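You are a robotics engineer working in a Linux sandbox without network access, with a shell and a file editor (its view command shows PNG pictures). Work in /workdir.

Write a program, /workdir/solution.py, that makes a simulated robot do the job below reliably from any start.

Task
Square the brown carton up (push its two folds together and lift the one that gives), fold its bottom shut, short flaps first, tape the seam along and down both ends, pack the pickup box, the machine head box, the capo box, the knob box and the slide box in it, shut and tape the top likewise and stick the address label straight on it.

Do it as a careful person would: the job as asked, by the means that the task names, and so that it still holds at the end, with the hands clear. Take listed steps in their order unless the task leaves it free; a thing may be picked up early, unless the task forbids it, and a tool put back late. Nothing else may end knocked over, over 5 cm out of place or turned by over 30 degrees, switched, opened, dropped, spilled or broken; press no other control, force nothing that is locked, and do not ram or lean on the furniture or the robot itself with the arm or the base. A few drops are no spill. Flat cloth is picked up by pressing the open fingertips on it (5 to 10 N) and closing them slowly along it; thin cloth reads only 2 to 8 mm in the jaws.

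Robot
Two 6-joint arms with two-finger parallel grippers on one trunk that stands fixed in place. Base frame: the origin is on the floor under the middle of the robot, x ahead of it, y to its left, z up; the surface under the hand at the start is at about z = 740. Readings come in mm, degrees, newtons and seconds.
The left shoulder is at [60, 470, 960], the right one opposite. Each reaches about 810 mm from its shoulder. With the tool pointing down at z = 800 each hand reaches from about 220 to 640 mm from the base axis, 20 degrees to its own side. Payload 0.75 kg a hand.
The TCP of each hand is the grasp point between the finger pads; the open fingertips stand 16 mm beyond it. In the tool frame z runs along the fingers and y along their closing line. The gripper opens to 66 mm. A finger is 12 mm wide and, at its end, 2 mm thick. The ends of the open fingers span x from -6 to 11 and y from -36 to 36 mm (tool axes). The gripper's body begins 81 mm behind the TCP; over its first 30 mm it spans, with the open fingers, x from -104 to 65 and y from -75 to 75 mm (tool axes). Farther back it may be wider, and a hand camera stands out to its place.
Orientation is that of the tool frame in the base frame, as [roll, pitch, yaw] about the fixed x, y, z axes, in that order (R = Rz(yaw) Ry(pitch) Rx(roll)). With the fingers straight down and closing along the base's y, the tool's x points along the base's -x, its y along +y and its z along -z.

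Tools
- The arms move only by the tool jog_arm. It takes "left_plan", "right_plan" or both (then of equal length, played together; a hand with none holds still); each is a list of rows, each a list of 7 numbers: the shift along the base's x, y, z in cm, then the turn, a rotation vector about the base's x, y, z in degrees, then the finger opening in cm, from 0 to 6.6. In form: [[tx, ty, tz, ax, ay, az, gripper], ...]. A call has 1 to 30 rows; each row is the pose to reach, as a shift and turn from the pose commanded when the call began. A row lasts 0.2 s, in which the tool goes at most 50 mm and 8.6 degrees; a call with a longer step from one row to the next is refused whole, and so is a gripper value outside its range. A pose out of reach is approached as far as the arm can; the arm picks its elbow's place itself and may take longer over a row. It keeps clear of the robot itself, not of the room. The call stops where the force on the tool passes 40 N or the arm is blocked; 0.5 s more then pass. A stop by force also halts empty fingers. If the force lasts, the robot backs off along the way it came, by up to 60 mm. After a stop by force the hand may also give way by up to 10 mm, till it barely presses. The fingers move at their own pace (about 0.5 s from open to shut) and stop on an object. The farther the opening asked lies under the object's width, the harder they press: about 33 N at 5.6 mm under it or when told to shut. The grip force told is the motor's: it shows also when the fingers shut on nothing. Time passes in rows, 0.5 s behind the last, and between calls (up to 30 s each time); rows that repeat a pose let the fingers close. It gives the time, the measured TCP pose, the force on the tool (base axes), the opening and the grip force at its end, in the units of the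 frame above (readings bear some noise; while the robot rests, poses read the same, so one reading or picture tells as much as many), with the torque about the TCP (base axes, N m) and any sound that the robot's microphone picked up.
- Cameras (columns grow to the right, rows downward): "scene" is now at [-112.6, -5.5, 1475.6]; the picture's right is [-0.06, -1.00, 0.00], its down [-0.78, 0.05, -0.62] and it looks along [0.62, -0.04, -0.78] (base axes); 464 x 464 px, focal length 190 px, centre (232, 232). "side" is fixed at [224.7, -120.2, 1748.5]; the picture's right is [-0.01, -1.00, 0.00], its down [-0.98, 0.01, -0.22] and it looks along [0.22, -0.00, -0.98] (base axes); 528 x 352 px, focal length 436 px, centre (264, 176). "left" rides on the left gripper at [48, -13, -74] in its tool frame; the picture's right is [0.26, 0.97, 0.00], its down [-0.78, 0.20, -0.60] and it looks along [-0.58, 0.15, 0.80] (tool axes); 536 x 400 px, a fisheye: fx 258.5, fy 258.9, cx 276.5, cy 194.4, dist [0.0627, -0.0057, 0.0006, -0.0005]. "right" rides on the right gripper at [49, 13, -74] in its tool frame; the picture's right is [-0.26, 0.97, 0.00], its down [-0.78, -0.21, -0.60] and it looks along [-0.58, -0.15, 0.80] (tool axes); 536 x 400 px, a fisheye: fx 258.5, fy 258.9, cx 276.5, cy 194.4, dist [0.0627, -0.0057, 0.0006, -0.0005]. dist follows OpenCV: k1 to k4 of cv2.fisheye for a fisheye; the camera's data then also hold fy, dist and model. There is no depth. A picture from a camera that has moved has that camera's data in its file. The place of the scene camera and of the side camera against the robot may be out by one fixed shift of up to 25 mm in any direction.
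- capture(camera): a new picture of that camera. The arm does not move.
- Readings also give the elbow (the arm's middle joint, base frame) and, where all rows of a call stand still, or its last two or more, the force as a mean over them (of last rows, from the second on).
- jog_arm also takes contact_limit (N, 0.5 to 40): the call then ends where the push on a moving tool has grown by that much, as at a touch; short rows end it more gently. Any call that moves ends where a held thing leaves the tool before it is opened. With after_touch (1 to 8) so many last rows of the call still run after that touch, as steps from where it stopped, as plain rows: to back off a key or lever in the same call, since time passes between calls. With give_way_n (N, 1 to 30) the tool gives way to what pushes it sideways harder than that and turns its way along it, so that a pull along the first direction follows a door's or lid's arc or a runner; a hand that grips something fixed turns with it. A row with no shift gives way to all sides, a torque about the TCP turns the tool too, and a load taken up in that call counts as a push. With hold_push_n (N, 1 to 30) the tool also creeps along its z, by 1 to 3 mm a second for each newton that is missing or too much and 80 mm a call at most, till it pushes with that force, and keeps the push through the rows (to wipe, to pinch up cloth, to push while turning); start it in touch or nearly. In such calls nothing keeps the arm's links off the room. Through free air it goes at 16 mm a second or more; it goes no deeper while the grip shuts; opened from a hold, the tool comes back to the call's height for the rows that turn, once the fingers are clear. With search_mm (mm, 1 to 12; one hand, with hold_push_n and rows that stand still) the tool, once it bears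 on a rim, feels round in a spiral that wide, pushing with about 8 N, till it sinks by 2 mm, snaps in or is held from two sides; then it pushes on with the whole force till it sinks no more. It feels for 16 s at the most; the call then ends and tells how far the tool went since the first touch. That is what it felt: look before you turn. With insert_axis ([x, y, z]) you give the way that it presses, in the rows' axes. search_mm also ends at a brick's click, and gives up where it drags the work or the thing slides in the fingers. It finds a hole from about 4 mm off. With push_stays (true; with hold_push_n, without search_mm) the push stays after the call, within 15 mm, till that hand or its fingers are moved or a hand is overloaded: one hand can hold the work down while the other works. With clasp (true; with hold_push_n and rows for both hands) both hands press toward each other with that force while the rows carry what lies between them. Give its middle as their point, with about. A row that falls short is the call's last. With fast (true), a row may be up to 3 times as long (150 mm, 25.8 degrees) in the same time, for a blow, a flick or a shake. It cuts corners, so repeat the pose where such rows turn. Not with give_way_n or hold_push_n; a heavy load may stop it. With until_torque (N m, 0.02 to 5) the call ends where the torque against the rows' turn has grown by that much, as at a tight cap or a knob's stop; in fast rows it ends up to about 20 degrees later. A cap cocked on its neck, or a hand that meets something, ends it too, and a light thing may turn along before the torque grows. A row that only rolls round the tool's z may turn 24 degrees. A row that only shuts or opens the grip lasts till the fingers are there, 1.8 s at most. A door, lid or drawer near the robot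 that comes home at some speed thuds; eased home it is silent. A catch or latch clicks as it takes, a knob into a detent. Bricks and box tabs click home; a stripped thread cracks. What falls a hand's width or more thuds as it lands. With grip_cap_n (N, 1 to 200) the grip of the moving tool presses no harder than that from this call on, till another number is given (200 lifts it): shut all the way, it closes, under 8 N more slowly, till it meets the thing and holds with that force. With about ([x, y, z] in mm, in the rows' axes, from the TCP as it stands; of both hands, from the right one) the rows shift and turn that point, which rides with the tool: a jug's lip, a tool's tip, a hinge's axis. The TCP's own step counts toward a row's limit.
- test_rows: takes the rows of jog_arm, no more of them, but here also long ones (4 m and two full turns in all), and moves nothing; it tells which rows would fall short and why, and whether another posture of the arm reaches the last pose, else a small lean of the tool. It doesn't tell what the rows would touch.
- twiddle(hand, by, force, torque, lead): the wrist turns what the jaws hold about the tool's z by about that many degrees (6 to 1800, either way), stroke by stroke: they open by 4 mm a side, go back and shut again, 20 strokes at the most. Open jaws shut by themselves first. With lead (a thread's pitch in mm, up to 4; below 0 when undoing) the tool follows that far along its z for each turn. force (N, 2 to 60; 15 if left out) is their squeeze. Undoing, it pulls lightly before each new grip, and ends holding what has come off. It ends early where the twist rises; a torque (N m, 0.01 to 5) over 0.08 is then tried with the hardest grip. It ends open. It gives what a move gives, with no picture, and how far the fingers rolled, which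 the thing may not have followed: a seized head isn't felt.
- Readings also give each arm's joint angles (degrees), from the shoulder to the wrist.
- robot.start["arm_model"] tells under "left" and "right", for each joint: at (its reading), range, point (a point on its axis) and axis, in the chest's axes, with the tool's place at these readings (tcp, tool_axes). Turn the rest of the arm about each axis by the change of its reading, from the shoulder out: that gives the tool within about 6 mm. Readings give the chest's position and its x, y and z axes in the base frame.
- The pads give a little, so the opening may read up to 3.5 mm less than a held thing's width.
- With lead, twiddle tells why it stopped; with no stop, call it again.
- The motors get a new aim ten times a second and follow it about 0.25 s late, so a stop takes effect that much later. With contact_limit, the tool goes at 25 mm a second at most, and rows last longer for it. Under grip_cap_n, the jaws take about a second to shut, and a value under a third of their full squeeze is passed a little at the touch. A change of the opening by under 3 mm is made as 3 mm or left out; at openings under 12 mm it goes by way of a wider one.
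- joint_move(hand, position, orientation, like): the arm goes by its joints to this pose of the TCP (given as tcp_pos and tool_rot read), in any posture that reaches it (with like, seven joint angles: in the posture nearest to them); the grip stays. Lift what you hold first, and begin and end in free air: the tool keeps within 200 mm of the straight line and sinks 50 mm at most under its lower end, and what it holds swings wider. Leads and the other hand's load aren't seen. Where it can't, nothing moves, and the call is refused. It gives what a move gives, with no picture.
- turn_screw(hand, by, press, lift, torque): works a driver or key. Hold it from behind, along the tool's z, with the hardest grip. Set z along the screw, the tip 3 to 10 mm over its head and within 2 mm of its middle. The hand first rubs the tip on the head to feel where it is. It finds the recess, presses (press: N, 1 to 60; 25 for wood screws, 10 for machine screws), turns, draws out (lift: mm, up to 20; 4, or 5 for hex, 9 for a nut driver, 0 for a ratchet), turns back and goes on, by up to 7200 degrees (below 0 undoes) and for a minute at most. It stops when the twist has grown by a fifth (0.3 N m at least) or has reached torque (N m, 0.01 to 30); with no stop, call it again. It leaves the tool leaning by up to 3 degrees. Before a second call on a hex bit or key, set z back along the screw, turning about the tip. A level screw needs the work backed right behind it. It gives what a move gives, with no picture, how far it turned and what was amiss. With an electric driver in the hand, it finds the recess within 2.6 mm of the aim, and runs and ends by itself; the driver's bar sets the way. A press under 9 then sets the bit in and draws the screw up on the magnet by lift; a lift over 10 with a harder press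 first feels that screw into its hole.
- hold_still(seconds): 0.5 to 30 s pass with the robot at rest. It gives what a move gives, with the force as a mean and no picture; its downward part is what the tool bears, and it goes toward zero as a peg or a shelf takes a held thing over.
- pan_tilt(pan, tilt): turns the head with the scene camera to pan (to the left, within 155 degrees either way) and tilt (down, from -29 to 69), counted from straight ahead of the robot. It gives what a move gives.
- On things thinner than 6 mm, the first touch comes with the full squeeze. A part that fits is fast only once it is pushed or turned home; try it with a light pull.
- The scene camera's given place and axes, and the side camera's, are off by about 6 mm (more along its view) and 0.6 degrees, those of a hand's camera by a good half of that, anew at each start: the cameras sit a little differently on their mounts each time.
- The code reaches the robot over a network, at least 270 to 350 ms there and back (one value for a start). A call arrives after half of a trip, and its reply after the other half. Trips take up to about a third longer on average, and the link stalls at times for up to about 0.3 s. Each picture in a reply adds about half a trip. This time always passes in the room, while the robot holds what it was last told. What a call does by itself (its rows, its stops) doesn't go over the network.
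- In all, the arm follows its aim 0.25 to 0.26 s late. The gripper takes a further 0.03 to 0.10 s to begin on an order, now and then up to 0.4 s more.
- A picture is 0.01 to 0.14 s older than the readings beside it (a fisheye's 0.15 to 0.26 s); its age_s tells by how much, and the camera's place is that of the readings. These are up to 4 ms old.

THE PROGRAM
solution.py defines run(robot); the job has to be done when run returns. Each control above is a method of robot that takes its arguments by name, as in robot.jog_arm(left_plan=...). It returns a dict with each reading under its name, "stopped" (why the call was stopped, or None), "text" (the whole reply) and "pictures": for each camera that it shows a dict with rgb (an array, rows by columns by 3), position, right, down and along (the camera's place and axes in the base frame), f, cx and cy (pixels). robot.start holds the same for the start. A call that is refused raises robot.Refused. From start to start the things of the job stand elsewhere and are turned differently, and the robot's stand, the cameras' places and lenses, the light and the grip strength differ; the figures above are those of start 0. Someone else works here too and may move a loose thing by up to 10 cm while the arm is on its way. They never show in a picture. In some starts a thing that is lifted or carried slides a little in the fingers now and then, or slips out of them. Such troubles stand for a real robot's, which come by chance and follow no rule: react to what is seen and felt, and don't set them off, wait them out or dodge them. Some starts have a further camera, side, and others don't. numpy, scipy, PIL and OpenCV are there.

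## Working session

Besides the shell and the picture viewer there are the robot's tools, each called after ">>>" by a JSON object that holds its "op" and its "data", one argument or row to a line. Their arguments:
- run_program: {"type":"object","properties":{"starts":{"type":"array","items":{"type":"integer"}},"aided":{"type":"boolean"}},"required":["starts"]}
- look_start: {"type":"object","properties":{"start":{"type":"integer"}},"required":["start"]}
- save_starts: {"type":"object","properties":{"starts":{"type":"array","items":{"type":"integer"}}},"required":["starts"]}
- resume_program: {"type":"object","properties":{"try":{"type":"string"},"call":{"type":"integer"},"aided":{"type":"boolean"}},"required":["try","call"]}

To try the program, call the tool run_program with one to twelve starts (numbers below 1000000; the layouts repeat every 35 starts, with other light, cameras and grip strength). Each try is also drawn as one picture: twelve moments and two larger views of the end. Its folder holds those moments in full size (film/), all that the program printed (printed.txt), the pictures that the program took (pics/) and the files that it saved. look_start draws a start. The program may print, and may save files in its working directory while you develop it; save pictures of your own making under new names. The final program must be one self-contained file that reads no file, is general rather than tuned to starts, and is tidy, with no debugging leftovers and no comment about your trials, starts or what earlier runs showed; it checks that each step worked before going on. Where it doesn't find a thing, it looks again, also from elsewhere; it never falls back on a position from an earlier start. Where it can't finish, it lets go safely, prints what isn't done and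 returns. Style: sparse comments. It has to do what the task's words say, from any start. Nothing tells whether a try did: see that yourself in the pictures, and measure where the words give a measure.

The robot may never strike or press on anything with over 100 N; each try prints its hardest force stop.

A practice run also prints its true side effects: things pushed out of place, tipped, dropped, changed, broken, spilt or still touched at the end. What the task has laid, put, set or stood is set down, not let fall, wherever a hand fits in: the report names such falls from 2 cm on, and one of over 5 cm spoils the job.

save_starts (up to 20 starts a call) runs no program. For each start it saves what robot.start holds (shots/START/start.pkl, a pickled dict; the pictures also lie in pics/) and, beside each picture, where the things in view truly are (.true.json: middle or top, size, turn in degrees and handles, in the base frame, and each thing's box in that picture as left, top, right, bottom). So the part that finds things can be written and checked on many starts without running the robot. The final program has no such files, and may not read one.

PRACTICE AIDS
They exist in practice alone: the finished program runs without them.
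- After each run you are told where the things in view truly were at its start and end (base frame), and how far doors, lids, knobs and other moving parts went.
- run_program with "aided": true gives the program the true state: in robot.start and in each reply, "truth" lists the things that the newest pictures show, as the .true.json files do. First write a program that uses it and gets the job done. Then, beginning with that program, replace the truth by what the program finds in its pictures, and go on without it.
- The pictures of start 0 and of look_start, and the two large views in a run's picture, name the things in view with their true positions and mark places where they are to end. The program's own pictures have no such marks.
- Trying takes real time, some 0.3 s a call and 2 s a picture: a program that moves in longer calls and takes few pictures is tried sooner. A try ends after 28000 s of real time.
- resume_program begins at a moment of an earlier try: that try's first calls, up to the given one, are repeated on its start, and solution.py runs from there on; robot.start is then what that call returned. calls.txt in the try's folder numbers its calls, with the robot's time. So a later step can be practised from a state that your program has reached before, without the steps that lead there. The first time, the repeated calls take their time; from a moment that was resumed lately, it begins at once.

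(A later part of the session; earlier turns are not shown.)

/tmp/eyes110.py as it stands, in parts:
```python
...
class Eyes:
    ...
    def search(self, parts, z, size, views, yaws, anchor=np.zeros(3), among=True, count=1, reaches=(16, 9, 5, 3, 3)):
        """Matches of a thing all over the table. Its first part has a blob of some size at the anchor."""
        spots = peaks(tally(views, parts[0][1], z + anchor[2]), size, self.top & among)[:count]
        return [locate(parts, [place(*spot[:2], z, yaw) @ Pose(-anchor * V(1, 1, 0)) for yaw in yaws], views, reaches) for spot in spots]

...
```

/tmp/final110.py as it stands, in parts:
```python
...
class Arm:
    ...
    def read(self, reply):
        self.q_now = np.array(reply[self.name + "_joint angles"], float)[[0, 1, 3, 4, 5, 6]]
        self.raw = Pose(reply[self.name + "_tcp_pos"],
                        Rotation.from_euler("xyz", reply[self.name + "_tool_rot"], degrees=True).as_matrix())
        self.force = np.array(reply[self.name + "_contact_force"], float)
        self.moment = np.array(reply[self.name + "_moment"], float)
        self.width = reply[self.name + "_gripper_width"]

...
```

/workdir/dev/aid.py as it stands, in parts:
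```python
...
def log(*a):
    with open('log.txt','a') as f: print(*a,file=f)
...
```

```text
truly, at the start (base frame, mm): brown carton middle [386.0, -117.0, 742.0], turned -71.0 degrees; pickup box middle [283.0, 275.0, 759.0], turned -86.0 degrees; brown carton inside top [344.0, -132.0, 823.0], turned -71.0 degrees; machine head box middle [421.0, 298.0, 756.0], turned 48.0 degrees; capo box middle [388.0, 152.0, 753.0], turned 116.0 degrees; knob box middle [500.0, 97.0, 754.0], turned 130.0 degrees; slide box middle [589.0, 50.0, 756.0], turned 34.0 degrees; address label middle [528.0, 229.0, 815.0], turned -87.0 degrees; brown carton left wall middle [373.0, -79.0, 748.0], turned to 2.0 degrees (shut 90.0, open 0.0); brown carton left bottom flap middle [290.0, -108.0, 748.0], turned to 0.0 degrees (shut 90.0, open 0.0); brown carton front bottom flap middle [300.0, -147.0, 742.0], turned to 0.0 degrees (shut 90.0, open 0.0); brown carton left top flap middle [455.0, -50.0, 748.0], turned to 0.0 degrees (shut 90.0, open 0.0); brown carton front top flap middle [472.0, -86.0, 742.0], turned to 0.0 degrees (shut 90.0, open 0.0); brown carton back wall middle [439.0, -268.0, 751.0], turned to 178.0 degrees (shut 90.0, open 0.0); brown carton back bottom flap middle [353.0, -298.0, 751.0], turned to 0.0 degrees (shut 90.0, open 0.0); brown carton back top flap middle [526.0, -237.0, 751.0], turned to 0.0 degrees (shut 90.0, open 0.0)
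truly, at the end (base frame, mm): brown carton middle [445.0, -115.0, 792.0], turned -53.0 degrees; address label middle [353.0, -196.0, 845.0], turned -142.0 degrees; brown carton left top flap middle [334.0, -101.0, 839.0], turned to 89.9 degrees (shut 90.0, open 0.0); label feeder middle [555.0, 230.0, 777.0], turned -87.0 degrees; brown carton left wall middle [308.0, -70.0, 792.0], turned to 87.6 degrees (shut 90.0, open 0.0); red tape gun middle [479.0, -511.0, 769.0], turned 3.0 degrees; brown carton right top flap middle [429.0, -233.0, 839.0], turned to 89.9 degrees (shut 90.0, open 0.0); brown carton front top flap middle [412.0, -140.0, 843.0], turned to 90.0 degrees (shut 90.0, open 0.0); brown carton back top flap middle [351.0, -195.0, 843.0], turned to 90.2 degrees (shut 90.0, open 0.0); brown carton right wall middle [455.0, -265.0, 792.0], turned to 87.6 degrees (shut 90.0, open 0.0); brown carton back wall middle [318.0, -219.0, 792.0], turned to 92.4 degrees (shut 90.0, open 0.0)
truly, parts that move: brown carton left wall turns from 90 (shut) to 0 (open) degrees: 2 at the start, 2 to 92.3 on the way, 87.6 at the end; brown carton left bottom flap turns from 90 (shut) to 0 (open) degrees: 0 at the start, 0 to 93.6 on the way, 89.7 at the end; brown carton front bottom flap turns from 90 (shut) to 0 (open) degrees: 0 at the start, -3.3 to 90.3 on the way, 90 at the end; brown carton left top flap turns from 90 (shut) to 0 (open) degrees: 0 at the start, 0 to 93.7 on the way, 89.9 at the end; brown carton front top flap turns from 90 (shut) to 0 (open) degrees: 0 at the start, -36.8 to 90.3 on the way, 90 at the end; brown carton back wall turns from 90 (shut) to 0 (open) degrees: 178 at the start, 87.7 to 178 on the way, 92.4 at the end; brown carton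 back bottom flap turns from 90 (shut) to 0 (open) degrees: 0 at the start, -2.2 to 90.3 on the way, 90 at the end; brown carton back top flap turns from 90 (shut) to 0 (open) degrees: 0 at the start, -34.6 to 90.3 on the way, 90.2 at the end
trying again: stopped in row 5 (left hand): the held thing left the tool; the commanded pose is now the measured one
trying again: the slide box has slipped out

start 118: the program ran to its end; ended at 1928 s after 1027 calls; force stops 0; side effects: none; picture: runs/111_start118/film.png
truly, at the start (base frame, mm): brown carton middle [469.0, -227.0, 742.0], turned -80.0 degrees; pickup box middle [351.0, 77.0, 759.0], turned -50.0 degrees; brown carton inside top [425.0, -235.0, 823.0], turned -80.0 degrees; machine head box middle [483.0, 89.0, 756.0], turned 179.0 degrees; capo box middle [464.0, 222.0, 753.0], turned -45.0 degrees; knob box middle [445.0, -37.0, 754.0], turned 57.0 degrees; slide box middle [669.0, -123.0, 756.0], turned -25.0 degrees; address label middle [609.0, 91.0, 815.0], turned -121.0 degrees; brown carton left bottom flap middle [376.0, -202.0, 748.0], turned to 0.0 degrees (shut 90.0, open 0.0); brown carton front bottom flap middle [379.0, -242.0, 742.0], turned to 0.0 degrees (shut 90.0, open 0.0); brown carton left wall middle [462.0, -187.0, 748.0], turned to 2.0 degrees (shut 90.0, open 0.0); brown carton back bottom flap middle [406.0, -400.0, 751.0], turned to 0.0 degrees (shut 90.0, open 0.0); brown carton back wall middle [496.0, -385.0, 751.0], turned to 178.0 degrees (shut 90.0, open 0.0); brown carton left top flap middle [548.0, -173.0, 748.0], turned to 0.0 degrees (shut 90.0, open 0.0); brown carton front top flap middle [559.0, -212.0, 742.0], turned to 0.0 degrees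 (shut 90.0, open 0.0); label feeder middle [631.0, 78.0, 777.0], turned -121.0 degrees
truly, at the end (base frame, mm): brown carton middle [463.0, -116.0, 792.0], turned -54.0 degrees; address label middle [364.0, -190.0, 845.0], turned -143.0 degrees; brown carton left top flap middle [352.0, -100.0, 839.0], turned to 89.9 degrees (shut 90.0, open 0.0); brown carton left wall middle [327.0, -68.0, 792.0], turned to 87.6 degrees (shut 90.0, open 0.0); brown carton right top flap middle [446.0, -233.0, 839.0], turned to 89.9 degrees (shut 90.0, open 0.0); brown carton back top flap middle [368.0, -194.0, 843.0], turned to 90.2 degrees (shut 90.0, open 0.0); brown carton front top flap middle [430.0, -140.0, 843.0], turned to 90.1 degrees (shut 90.0, open 0.0); brown carton right wall middle [471.0, -265.0, 792.0], turned to 87.6 degrees (shut 90.0, open 0.0); red tape gun middle [501.0, -618.0, 769.0], turned -8.0 degrees; brown carton back wall middle [335.0, -218.0, 792.0], turned to 92.4 degrees (shut 90.0, open 0.0); label feeder middle [631.0, 78.0, 777.0], turned -121.0 degrees
truly, parts that move: brown carton left bottom flap turns from 90 (shut) to 0 (open) degrees: 0 at the start, 0 to 95.8 on the way, 89.7 at the end; brown carton front bottom flap turns from 90 (shut) to 0 (open) degrees: 0 at the start, -3.1 to 90.5 on the way, 90 at the end; brown carton left wall turns from 90 (shut) to 0 (open) degrees: 2 at the start, 2 to 91.4 on the way, 87.6 at the end; brown carton back bottom flap turns from 90 (shut) to 0 (open) degrees: 0 at the start, -2.1 to 90.3 on the way, 90 at the end; brown carton back wall turns from 90 (shut) to 0 (open) degrees: 178 at the start, 88.6 to 178 on the way, 92.4 at the end; brown carton left top flap turns from 90 (shut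) to 0 (open) degrees: 0 at the start, 0 to 93.4 on the way, 89.9 at the end; brown carton front top flap turns from 90 (shut) to 0 (open) degrees: 0 at the start, -41.8 to 90.3 on the way, 90.1 at the end; brown carton back top flap turns from 90 (shut) to 0 (open) degrees: 0 at the start, -37.9 to 90.5 on the way, 90.2 at the end
trying again: stopped in row 9 (right hand): the held thing left the tool; the commanded pose is now the measured one

start 119: the program ran to its end; ended at 1291 s after 682 calls; force stops 3, the hardest at 40 N; side effects: none; picture: runs/111_start119/film.png
truly, at the start (base frame, mm): brown carton middle [454.0, -138.0, 742.0], turned -90.0 degrees; pickup box middle [292.0, 195.0, 759.0], turned -88.0 degrees; brown carton inside top [410.0, -138.0, 823.0], turned -90.0 degrees; machine head box middle [388.0, 191.0, 756.0], turned -101.0 degrees; capo box middle [311.0, 38.0, 753.0], turned -94.0 degrees; knob box middle [451.0, 69.0, 754.0], turned -12.0 degrees; slide box middle [616.0, 55.0, 756.0], turned 135.0 degrees; address label middle [557.0, 184.0, 815.0], turned -100.0 degrees; brown carton left bottom flap middle [367.0, -98.0, 748.0], turned to 0.0 degrees (shut 90.0, open 0.0); brown carton front bottom flap middle [363.0, -138.0, 742.0], turned to 0.0 degrees (shut 90.0, open 0.0); brown carton left wall middle [454.0, -98.0, 748.0], turned to 2.0 degrees (shut 90.0, open 0.0); brown carton back bottom flap middle [363.0, -298.0, 751.0], turned to 0.0 degrees (shut 90.0, open 0.0); brown carton back wall middle [454.0, -298.0, 751.0], turned to 178.0 degrees (shut 90.0, open 0.0); brown carton left top flap middle [542.0, -98.0, 748.0], turned to 0.0 degrees (shut 90.0, open 0.0); label feeder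 middle [583.0, 179.0, 777.0], turned -100.0 degrees; brown carton front top flap middle [546.0, -138.0, 742.0], turned to 0.0 degrees (shut 90.0, open 0.0)
truly, at the end (base frame, mm): brown carton middle [407.0, -8.0, 742.0], turned -100.0 degrees; pickup box middle [342.0, 324.0, 759.0], turned -150.0 degrees; machine head box middle [462.0, 294.0, 756.0], turned -30.0 degrees; capo box middle [281.0, 234.0, 753.0], turned -90.0 degrees; knob box middle [267.0, 354.0, 754.0], turned -60.0 degrees; slide box middle [343.0, 415.0, 756.0], turned 120.0 degrees; address label middle [557.0, 184.0, 815.0], turned -100.0 degrees; brown carton right wall middle [384.0, -135.0, 824.0], turned to 85.0 degrees (shut 90.0, open 0.0); brown carton left bottom flap middle [349.0, 91.0, 823.0], turned to 44.3 degrees (shut 90.0, open 0.0); brown carton right bottom flap middle [298.0, -119.0, 825.0], turned to -0.0 degrees (shut 90.0, open 0.0); brown carton right top flap middle [470.0, -150.0, 823.0], turned to 0.2 degrees (shut 90.0, open 0.0); brown carton left wall middle [428.0, 105.0, 824.0], turned to 85.0 degrees (shut 90.0, open 0.0); brown carton back wall middle [406.0, -22.0, 906.0], turned to 95.0 degrees (shut 90.0, open 0.0); brown carton back bottom flap middle [316.0, -5.0, 907.0], turned to 0.2 degrees (shut 90.0, open 0.0); brown carton back top flap middle [496.0, -38.0, 904.0], turned to 0.1 degrees (shut 90.0, open 0.0); brown carton left top flap middle [514.0, 89.0, 823.0], turned to 0.0 degrees (shut 90.0, open 0.0)
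truly, parts that move: brown carton left bottom flap turns from 90 (shut) to 0 (open) degrees: 0 at the start, 0 to 87.3 on the way, 44.3 at the end; brown carton front bottom flap turns from 90 (shut) to 0 (open) degrees: 0 at the start, 0 to 0.7 on the way, 0.2 at the end; brown carton left wall turns from 90 (shut) to 0 (open) degrees: 2 at the start, 2 to 93.6 on the way, 85 at the end; brown carton back bottom flap turns from 90 (shut) to 0 (open) degrees: 0 at the start, 0 to 0.2 on the way, 0.2 at the end; brown carton back wall turns from 90 (shut) to 0 (open) degrees: 178 at the start, 86.4 to 178 on the way, 95 at the end; brown carton left top flap turns from 90 (shut) to 0 (open) degrees: 0 at the start, 0 to 0 on the way, 0 at the end; brown carton front top flap turns from 90 (shut) to 0 (open) degrees: 0 at the start, 0 to 0.7 on the way, 0.6 at the end; brown carton back top flap turns from 90 (shut) to 0 (open) degrees: 0 at the start, 0 to 0.1 on the way, 0.1 at the end
trying again: the carton has fallen flat
trying again: stopped in row 10 (right hand): the force on the tool passed its limit at 40 N (the readings are from after the stop); the commanded pose is now the measured one
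trying again: the carton has fallen flat
trying again: stopped in row 10 (right hand): the force on the tool passed its limit at 40 N (the readings are from after the stop); the commanded pose is now the measured one
trying again: the carton has fallen flat
trying again: stopped in row 10 (right hand): the force on the tool passed its limit at 40 N (the readings are from after the stop); the commanded pose is now the measured one
trying again: the carton has fallen flat
trying again: the carton has fallen flat
TROUBLE 2 the carton doesn't square up
```

```bash
cd /workdir && sed -n '/===== 2/,$p' runs/111_start119/log.txt | grep -v -E "see (pickup|machine|capo|knob|slide)|in the way|^begin|alt " | /tmp/f 185 | head -75; grep -E "^site" runs/111_start119/log.txt
```

```text
===== 2 square the carton up t 483.3 call 251
 see carton #255 324/0 [414.9 -17.3] -95 L skew 2(2.0) flaps [-0. 0. 0. -0.]([0.0, None, 0.1, None]) err[5.1 0.5] 0.1
 see carton #262 307/0 [414.9 -17.] -95 L skew 2(2.0) flaps [-0. 0. 0. -0.]([0.0, None, 0.1, 0.0]) err[5.1 0.8] 0.2
felt #266 l e[-0.3 1.9 4.3] F[-4.4 -7.5 11.4] w0 | C[411, -18, 742] yaw-95 lw=2 
stop #268 l e[0.5 3.1 6.3] F[-5. -5.4 10.7] w0 | C[412, -24, 742] yaw-96 lw=2 
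 see carton #273 248/2 [416.8 -24.3] -96 L skew 2(2.0) flaps [-0. 0. 0. -0.]([0.0, 0.0, 0.1, None]) err[5.1 0.3] 0.3
felt #278 r e[1.4 1.4 6.5] F[ 10.4 -11.9 27.2] w66 | C[413, -26, 742] yaw-96 lw=2 
touch #279 l e[-2.5 7.4 4.2] F[-8.1 -1. 11.6] w0 r e[6.1 7.4 3.1] F[11.1 -3.4 14.2] w66 | C[415, -22, 742] yaw-98 lw=2 
lifted #281 l e[-2.4 7.9 4.2] F[-5.6 -0.3 6.5] w0 r e[2.7 2. 0.8] F[ 4.1 0. -2.2] w66 | C[410, -22, 743] yaw-98 lw=44.6 
swung #282 l e[-3.1 3.1 3.3] F[ 1.2 4. -1.9] w0 r e[ 1.2 0.5 -1.2] F[ 3. -3.8 0.8] w66 | C[410, -9, 791] yaw-96 tilt24 lw=40.3 
 see carton #290 204/2 [414.3 -17.7] -96 L skew 13(13.1) flaps [-0. 0. 0. -0.]([0.0, None, 0.7, None]) err[4.5 0.9] 0.3
MISHAP the carton has fallen flat
 see carton #299 273/3 [413.7 -18.1] -96 L skew 13(13.1) flaps [-0. 0. 0. -0.]([0.0, None, 0.7, None]) err[4. 0.5] 0.3
drag1 #305 r e[-1.7 0.1 6.1] F[ 6.3 -4. 14.8] w40 | C[411, -17, 742] yaw-96.4 lw=2 
drag2 #306 r e[1.3 7.4 6.3] F[ 8.8 -2.4 10.3] w40 | C[411, -6, 742] yaw-96.4 lw=2 
 see carton #312 257/0 [414. -5.4] -96 L skew 2(2.0) flaps [-0. 0. 0. -0.]([-0.0, None, 0.4, 0.0]) err[4.3 1.2] 0.5
felt #315 l e[ 2.1 -1. 4.3] F[-6.3 -9.6 12.9] w0 | C[410, -6, 742] yaw-96.4 lw=2 
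stop #317 l e[0.2 1.3 4.4] F[-11.5 -11.4 13.2] w0 | C[409, -12, 742] yaw-95.4 lw=3 
 see carton #326 248/1 [412.8 -13.2] -95 L skew 3(3.0) flaps [-0. 0. 0. -0.]([-0.0, -0.0, 0.4, 0.0]) err[5. 0.6] -0.1
felt #331 r e[ 0.8 -0.3 6.1] F[ 13.9 -11.8 28.5] w66 | C[409, -14, 742] yaw-95.3 lw=3 
TEXT 332 stops so far: 1, the hardest at 40 N
TEXT 332 stopped in row 10 (right hand): the force on the tool passed its limit at 40 N (the readings are from after the stop); the commanded pose is now the measured one
STOP stopped in row 10 (right hand): the force on the tool passed its limit at 40 N (the readings are from after the stop); the commanded pose is now the measured one []
MISHAP stopped in row 10 (right hand): the force on the tool passed its limit at 40 N (the readings are from after the stop); the commanded pose is now the measured one
RESYNC left True [0.7 1.8 5.1]
 see carton #342 320/0 [412.3 -13.7] -95 L skew 3(3.0) flaps [-0. 0. 0. -0.]([-0.0, None, 0.3, None]) err[4.5 0.1] -0.0
 see carton #347 310/1 [412.5 -13.4] -95 L skew 3(3.0) flaps [-0. 0. 0. -0.]([-0.0, None, 0.3, 0.0]) err[4.6 0.4] -0.0
felt #352 l e[-0.3 2.6 4.4] F[ -5.9 -10.7 12.1] w0 | C[408, -14, 742] yaw-95.3 lw=3 
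stop #354 l e[0.3 3.7 6.4] F[-4.4 -4.8 9.3] w0 | C[409, -19, 742] yaw-96.3 lw=3.7 
 see carton #359 242/2 [413.7 -19.6] -96 L skew 4(3.7) flaps [-0. 0. 0. -0.]([-0.0, -0.0, 0.3, None]) err[4.9 1. ] 0.5
felt #365 r e[ 1.6 -0.3 6.5] F[ 10.8 -12.3 25.4] w66 | C[410, -21, 742] yaw-96.3 lw=3.7 
touch #366 l e[1.5 5.9 6. ] F[-2.9 -0.5 6.3] w0 r e[8.3 3.3 3.2] F[20.6 -9.7 20.9] w66 | C[410, -21, 742] yaw-96.3 lw=4.1 
lifted #368 l e[-4.2 10.2 4.5] F[-5.6 -0.4 6.3] w0 r e[ 1.1 -0.6 0. ] F[ 1.3 -0.6 -3. ] w66 | C[415, -15, 754] yaw-96 tilt6 lw=35.1 
swung #369 l e[-3.4 5.3 3.6] F[ 0.7 3.7 -3.2] w0 r e[ 1. -0.2 -2. ] F[ 3. -3.5 0.1] w66 | C[414, -1, 798] yaw-95 tilt28 lw=31.5 
 see carton #378 231/1 [415.7 -14.4] -95 L skew 7(6.9) flaps [-0. 0. 0. -0.]([-0.0, None, 0.3, None]) err[ 4.9 -0.5] -0.2
MISHAP the carton has fallen flat
 see carton #388 296/0 [415.1 -14.9] -95 L skew 7(6.9) flaps [-0. 0. 0. -0.]([-0.0, -0.1, 0.3, None]) err[ 4.2 -0. ] -0.3
drag1 #395 r e[-1.1 -1. 5.3] F[ 3. -2.2 14.9] w40 | C[412, -14, 742] yaw-95.3 lw=2 
drag2 #396 r e[-0.1 3.9 5.8] F[-0.9 3.4 5.2] w40 | C[406, -6, 742] yaw-96.3 lw=2 
 see carton #403 256/3 [409.4 -7.6] -95 L skew 2(2.0) flaps [-0. 0. 0. -0.]([-0.0, None, 0.3, 0.0]) err[4.6 0.3] -0.2
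felt #409 l e[1.2 1.6 4.2] F[ -7.1 -11.4 13.5] w0 | C[406, -8, 742] yaw-95.3 lw=2 
stop #411 l e[1.7 2. 4.3] F[ -9.9 -10.9 14.6] w0 | C[404, -15, 742] yaw-95.3 lw=3.1 
 see carton #419 250/2 [408.2 -15.7] -95 L skew 3(3.1) flaps [-0. 0. 0. -0.]([-0.0, -0.0, 0.3, 0.0]) err[4.4 0.1] 0.3
felt #423 r e[2.8 2.3 5.7] F[ 10.6 -11. 25.5] w66 | C[404, -16, 742] yaw-95.3 lw=3.1 
STOP stopped in row 10 (right hand): the force on the tool passed its limit at 40 N (the readings are from after the stop); the commanded pose is now the measured one []
MISHAP stopped in row 10 (right hand): the force on the tool passed its limit at 40 N (the readings are from after the stop); the commanded pose is now the measured one
RESYNC left True [-2. 2.3 5.6]
 see carton #434 319/0 [407.6 -16.5] -95 L skew 3(3.1) flaps [-0. 0. 0. -0.]([-0.0, None, 0.3, None]) err[4.8 0.3] 0.3
 see carton #440 312/0 [408. -16.2] -95 L skew 3(3.1) flaps [-0. 0. 0. -0.]([-0.0, None, 0.3, 0.0]) err[5.1 0.6] 0.3
felt #446 l e[-0.1 2.1 4.4] F[-6.8 -9.2 12.8] w0 | C[404, -17, 742] yaw-95.3 lw=3.1 
stop #448 l e[1. 2.7 4.2] F[-8.5 -8.2 12.9] w0 | C[403, -23, 742] yaw-94.3 lw=4.1 
 see carton #454 237/3 [406.9 -23.5] -94 L skew 4(4.1) flaps [-0. 0. 0. -0.]([-0.0, -0.0, 0.3, None]) err[5. 0.6] -0.2
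felt #457 r e[1.7 0.3 6.2] F[ 9.7 -12.3 25.7] w66 | C[403, -24, 742] yaw-94.3 lw=4.1 
touch #458 l e[2.3 5. 4. ] F[-3.1 -2.1 6.7] w0 r e[7.7 3.4 3.6] F[17.5 -6.8 16.5] w66 | C[403, -24, 742] yaw-94.3 lw=4.1 
lifted #460 l e[-3.5 12. 4.3] F[-6.3 0.2 6.8] w0 r e[2.6 1.1 0.9] F[ 2.3 -0.2 -3.3] w66 | C[408, -18, 747] yaw-96 tilt2.3 lw=40.1 
swung #461 l e[-2.6 5.2 3.4] F[ 1.2 4.8 -2.4] w0 r e[ 1.1 0.1 -1.3] F[ 3.4 -3.6 0.1] w66 | C[404, -7, 791] yaw-94 tilt24 lw=40.1 
 see carton #469 208/0 [408.1 -17.6] -94 L skew 13(13.1) flaps [-0. 0. 0. -0.]([-0.0, None, 0.3, None]) err[5.2 0.5] 0.1
MISHAP the carton has fallen flat
 see carton #478 284/2 [407.7 -18.1] -94 L skew 13(13.1) flaps [-0. 0. 0. -0.]([-0.0, None, 0.3, None]) err[ 4.8 -0.1] 0.1
drag1 #483 r e[-0.5 -0.4 3.3] F[ 1.7 -1.9 10.3] w40 | C[404, -17, 742] yaw-94.3 lw=2 
drag2 #484 r e[0.9 2.4 3.3] F[ 7.2 -3.3 6.5] w40 | C[406, -4, 742] yaw-94.3 lw=2 
 see carton #493 260/1 [410.1 -3.] -94 L skew 2(2.0) flaps [-0. 0. 0. -0.]([0.0, None, 0.3, 0.0]) err[4.2 0. ] -0.0
felt #496 l e[-0.2 0.9 4.5] F[ -7.2 -10. 13.1] w0 | C[406, -4, 742] yaw-94.3 lw=2 
stop #498 l e[0.3 1.3 4.3] F[-8.5 -8.8 12.2] w0 | C[405, -9, 742] yaw-94.3 lw=2.9 
 see carton #505 256/2 [409.1 -10.2] -94 L skew 3(3.1) flaps [-0. 0. 0. -0.]([0.0, -0.0, 0.3, 0.0]) err[5.2 0.9] 0.4
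felt #508 r e[-0.2 -1. 5.8] F[ 9.7 -13. 24.5] w66 | C[405, -11, 742] yaw-94.3 lw=3.1 
STOP stopped in row 10 (right hand): the force on the tool passed its limit at 40 N (the readings are from after the stop); the commanded pose is now the measured one []
MISHAP stopped in row 10 (right hand): the force on the tool passed its limit at 40 N (the readings are from after the stop); the commanded pose is now the measured one
RESYNC left True [-1.2 0.9 5.3]
 see carton #519 320/0 [408.7 -11.] -94 L skew 3(3.1) flaps [-0. 0. 0. -0.]([0.0, None, 0.3, None]) err[4.9 0.1] 0.4
 see carton #527 310/0 [409. -10.6] -94 L skew 3(3.1) flaps [-0. 0. 0. -0.]([0.0, None, 0.3, 0.0]) err[5.1 0.5] 0.4
felt #530 l e[-0.9 1.5 4.4] F[-6.6 -8.4 13.3] w0 | C[405, -11, 742] yaw-94.3 lw=3.1 
stop #532 l e[0.4 0.7 4.3] F[ -9.2 -10.3 14.8] w0 | C[404, -17, 742] yaw-93.3 lw=3.9 
 see carton #537 241/1 [407.8 -17.3] -93 L skew 4(4.0) flaps [-0. 0. 0. -0.]([0.0, -0.0, 0.3, None]) err[4.8 1. ] 0.1
felt #540 r e[ 1.5 -0. 6.4] F[ 9. -12.5 25.4] w66 | C[403, -19, 742] yaw-93.3 lw=4 
site standing 15 [ 378. -182.  740.] -52 133
site lying 10 [ 452. -170.  740.] -66 119
site flat 47 [410. -10. 740.] -96 17
```

```bash
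cd /workdir && for r in runs/111_start* runs/107_start*; do echo -n "${r#runs/}: "; grep -E "^site flat" $r/log.txt | cut -c10- | tr '\n' ' '; python3 - $r <<'E'
import sys,re
L=open(sys.argv[1]+'/log.txt').read().split('===== 2')[1].split('===== 3')[0].split('\n'); out=[]
for i,l in enumerate(L):
    if l.startswith(('lifted','swung')):
        t=re.search(r'tilt([\d.]+)',l); w=re.search(r' lw=([\d.]+)',l); out.append(f"{l[0]}{float(t.group(1)) if t else 0:.0f}/{float(w.group(1)) if w else -1:.0f}")
        if l[0]=='s':
            m=next((re.search(r'skew (\d+)',x) for x in L[i:] if 'see carton' in x),None); out.append(f"->{m and m.group(1)};")
    if l.startswith('STOP'): out.append('STOP;')
print(' '.join(out))
E
done
```

```text
111_start103:  31 [430.  20. 740.] -104 30 STOP; STOP; l0/41 s0/86 ->25; STOP;
111_start105:  46 [ 390. -190.  740.] -96 47 l0/42 s0/86 ->25; STOP;
111_start109:  33 [ 450. -100.  740.] -96 54 l0/41 s0/86 ->25; STOP;
111_start111:  39 [ 430. -205.  740.] -78 33 l0/45 s0/88 ->27; STOP;
111_start112:  22 [ 430. -190.  740.] -96 97 l0/42 s1/86 ->26; STOP;
111_start113:  25 [430. -25. 740.] -88 77 l0/43 s0/86 ->26; STOP;
111_start114:  34 [ 390. -190.  740.] -91 51 l0/43 s0/86 ->26; STOP;
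111_start115:  24 [ 450. -190.  740.] -88 47 l0/42 s1/87 ->26; STOP; STOP;
111_start116:  28 [ 410. -145.  740.] -96 32 l0/40 s1/84 ->24; STOP; STOP;
111_start117:  36 [410. -10. 740.] -88 52 l0/43 s0/86 ->25; STOP;
111_start118:  33 [ 430. -145.  740.] -96 64 l0/42 s0/86 ->26; STOP;
111_start119:  47 [410. -10. 740.] -96 17 l0/45 s24/40 ->13; STOP; l6/35 s28/32 ->7; STOP; l2/40 s24/40 ->13; STOP; l2/40 s24/40 ->13; l2/42 s25/39 ->12; l0/42 s1/87 ->26; STOP;
107_start2:  30 [370. -40. 740.] -104 45 l2/37 s1/84 ->24; STOP;
107_start21:  28 [430. -10. 740.] -104 39 STOP; l0/41 s0/86 ->24; STOP;
107_start26:  90 [ 390. -265.  740.] -90 11 l0/42 s0/86 ->26; STOP;
107_start3:  35 [ 390. -220.  740.] -90 31 l0/44 s1/87 ->27; STOP;
107_start33:  31 [430.  20. 740.] -104 30 STOP; STOP; l2/37 s0/83 ->24; STOP;
107_start36:  31 [ 410. -115.  740.] -88 36 l0/43 s0/85 ->25;
107_start40:  27 [ 410. -205.  740.] -90 29 l0/43 s0/86 ->25; STOP;
107_start44:  34 [ 410. -175.  740.] -91 30 l0/41 s1/86 ->26;
107_start45:  24 [ 450. -190.  740.] -88 47 l0/41 s1/85 ->25; STOP;
107_start47:  36 [450. -10. 740.] -76 33 l0/44 s1/85 ->25; STOP;
107_start50:  32 [ 430. -100.  740.] -90 40 l0/42 s0/85 ->25; STOP;
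107_start57:  32 [ 410. -100.  740.] -88 92 l0/42 s1/86 ->26; STOP;
```

```bash
cd /workdir; ls; wc -l dev/*.py; ls runs | tail -15
```

```text
__pycache__
dev
pics
runs
shots
solution.py
start0
v
   117 dev/aid.py
   593 dev/base.py
    24 dev/bench.py
    24 dev/cam.py
    15 dev/cart.py
     8 dev/ck.py
    14 dev/cl.py
    22 dev/clasp.py
    35 dev/col.py
   546 dev/core.py
    10 dev/dbg.py
    49 dev/dry.py
   529 dev/eyes.py
    24 dev/f1.py
     6 dev/f2.py
     8 dev/f3.py
    17 dev/f4.py
    19 dev/feas.py
     1 dev/first.py
    52 dev/flap.py
     8 dev/gp.py
    15 dev/gunlib.py
    15 dev/gunpos.py
     4 dev/head.py
   927 dev/job.py
    32 dev/kin.py
    30 dev/lay.py
    48 dev/lib0.py
    13 dev/main.py
    11 dev/mo.py
    18 dev/mont.py
    17 dev/moved.py
    12 dev/off.py
    17 dev/ortho.py
    18 dev/pic.py
   289 dev/plans.py
    47 dev/rp.py
   162 dev/sight.py
    54 dev/stub.py
     4 dev/t1.py
     4 dev/t2.py
    12 dev/t3.py
    12 dev/t4.py
     5 dev/t5.py
    29 dev/t6.py
   101 dev/things.py
    15 dev/tidy.py
    10 dev/v1.py
    48 dev/v2.py
    17 dev/v3.py
    21 dev/v4.py
    14 dev/v5.py
    12 dev/v6.py
    21 dev/v7.py
     6 dev/v8.py
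    10 dev/v9.py
    21 dev/x1.py
    18 dev/x2.py
     1 dev/x3.py
  4231 total
110_start109
110_start110
110_start111
111_start103
111_start105
111_start109
111_start111
111_start112
111_start113
111_start114
111_start115
111_start116
111_start117
111_start118
111_start119
```

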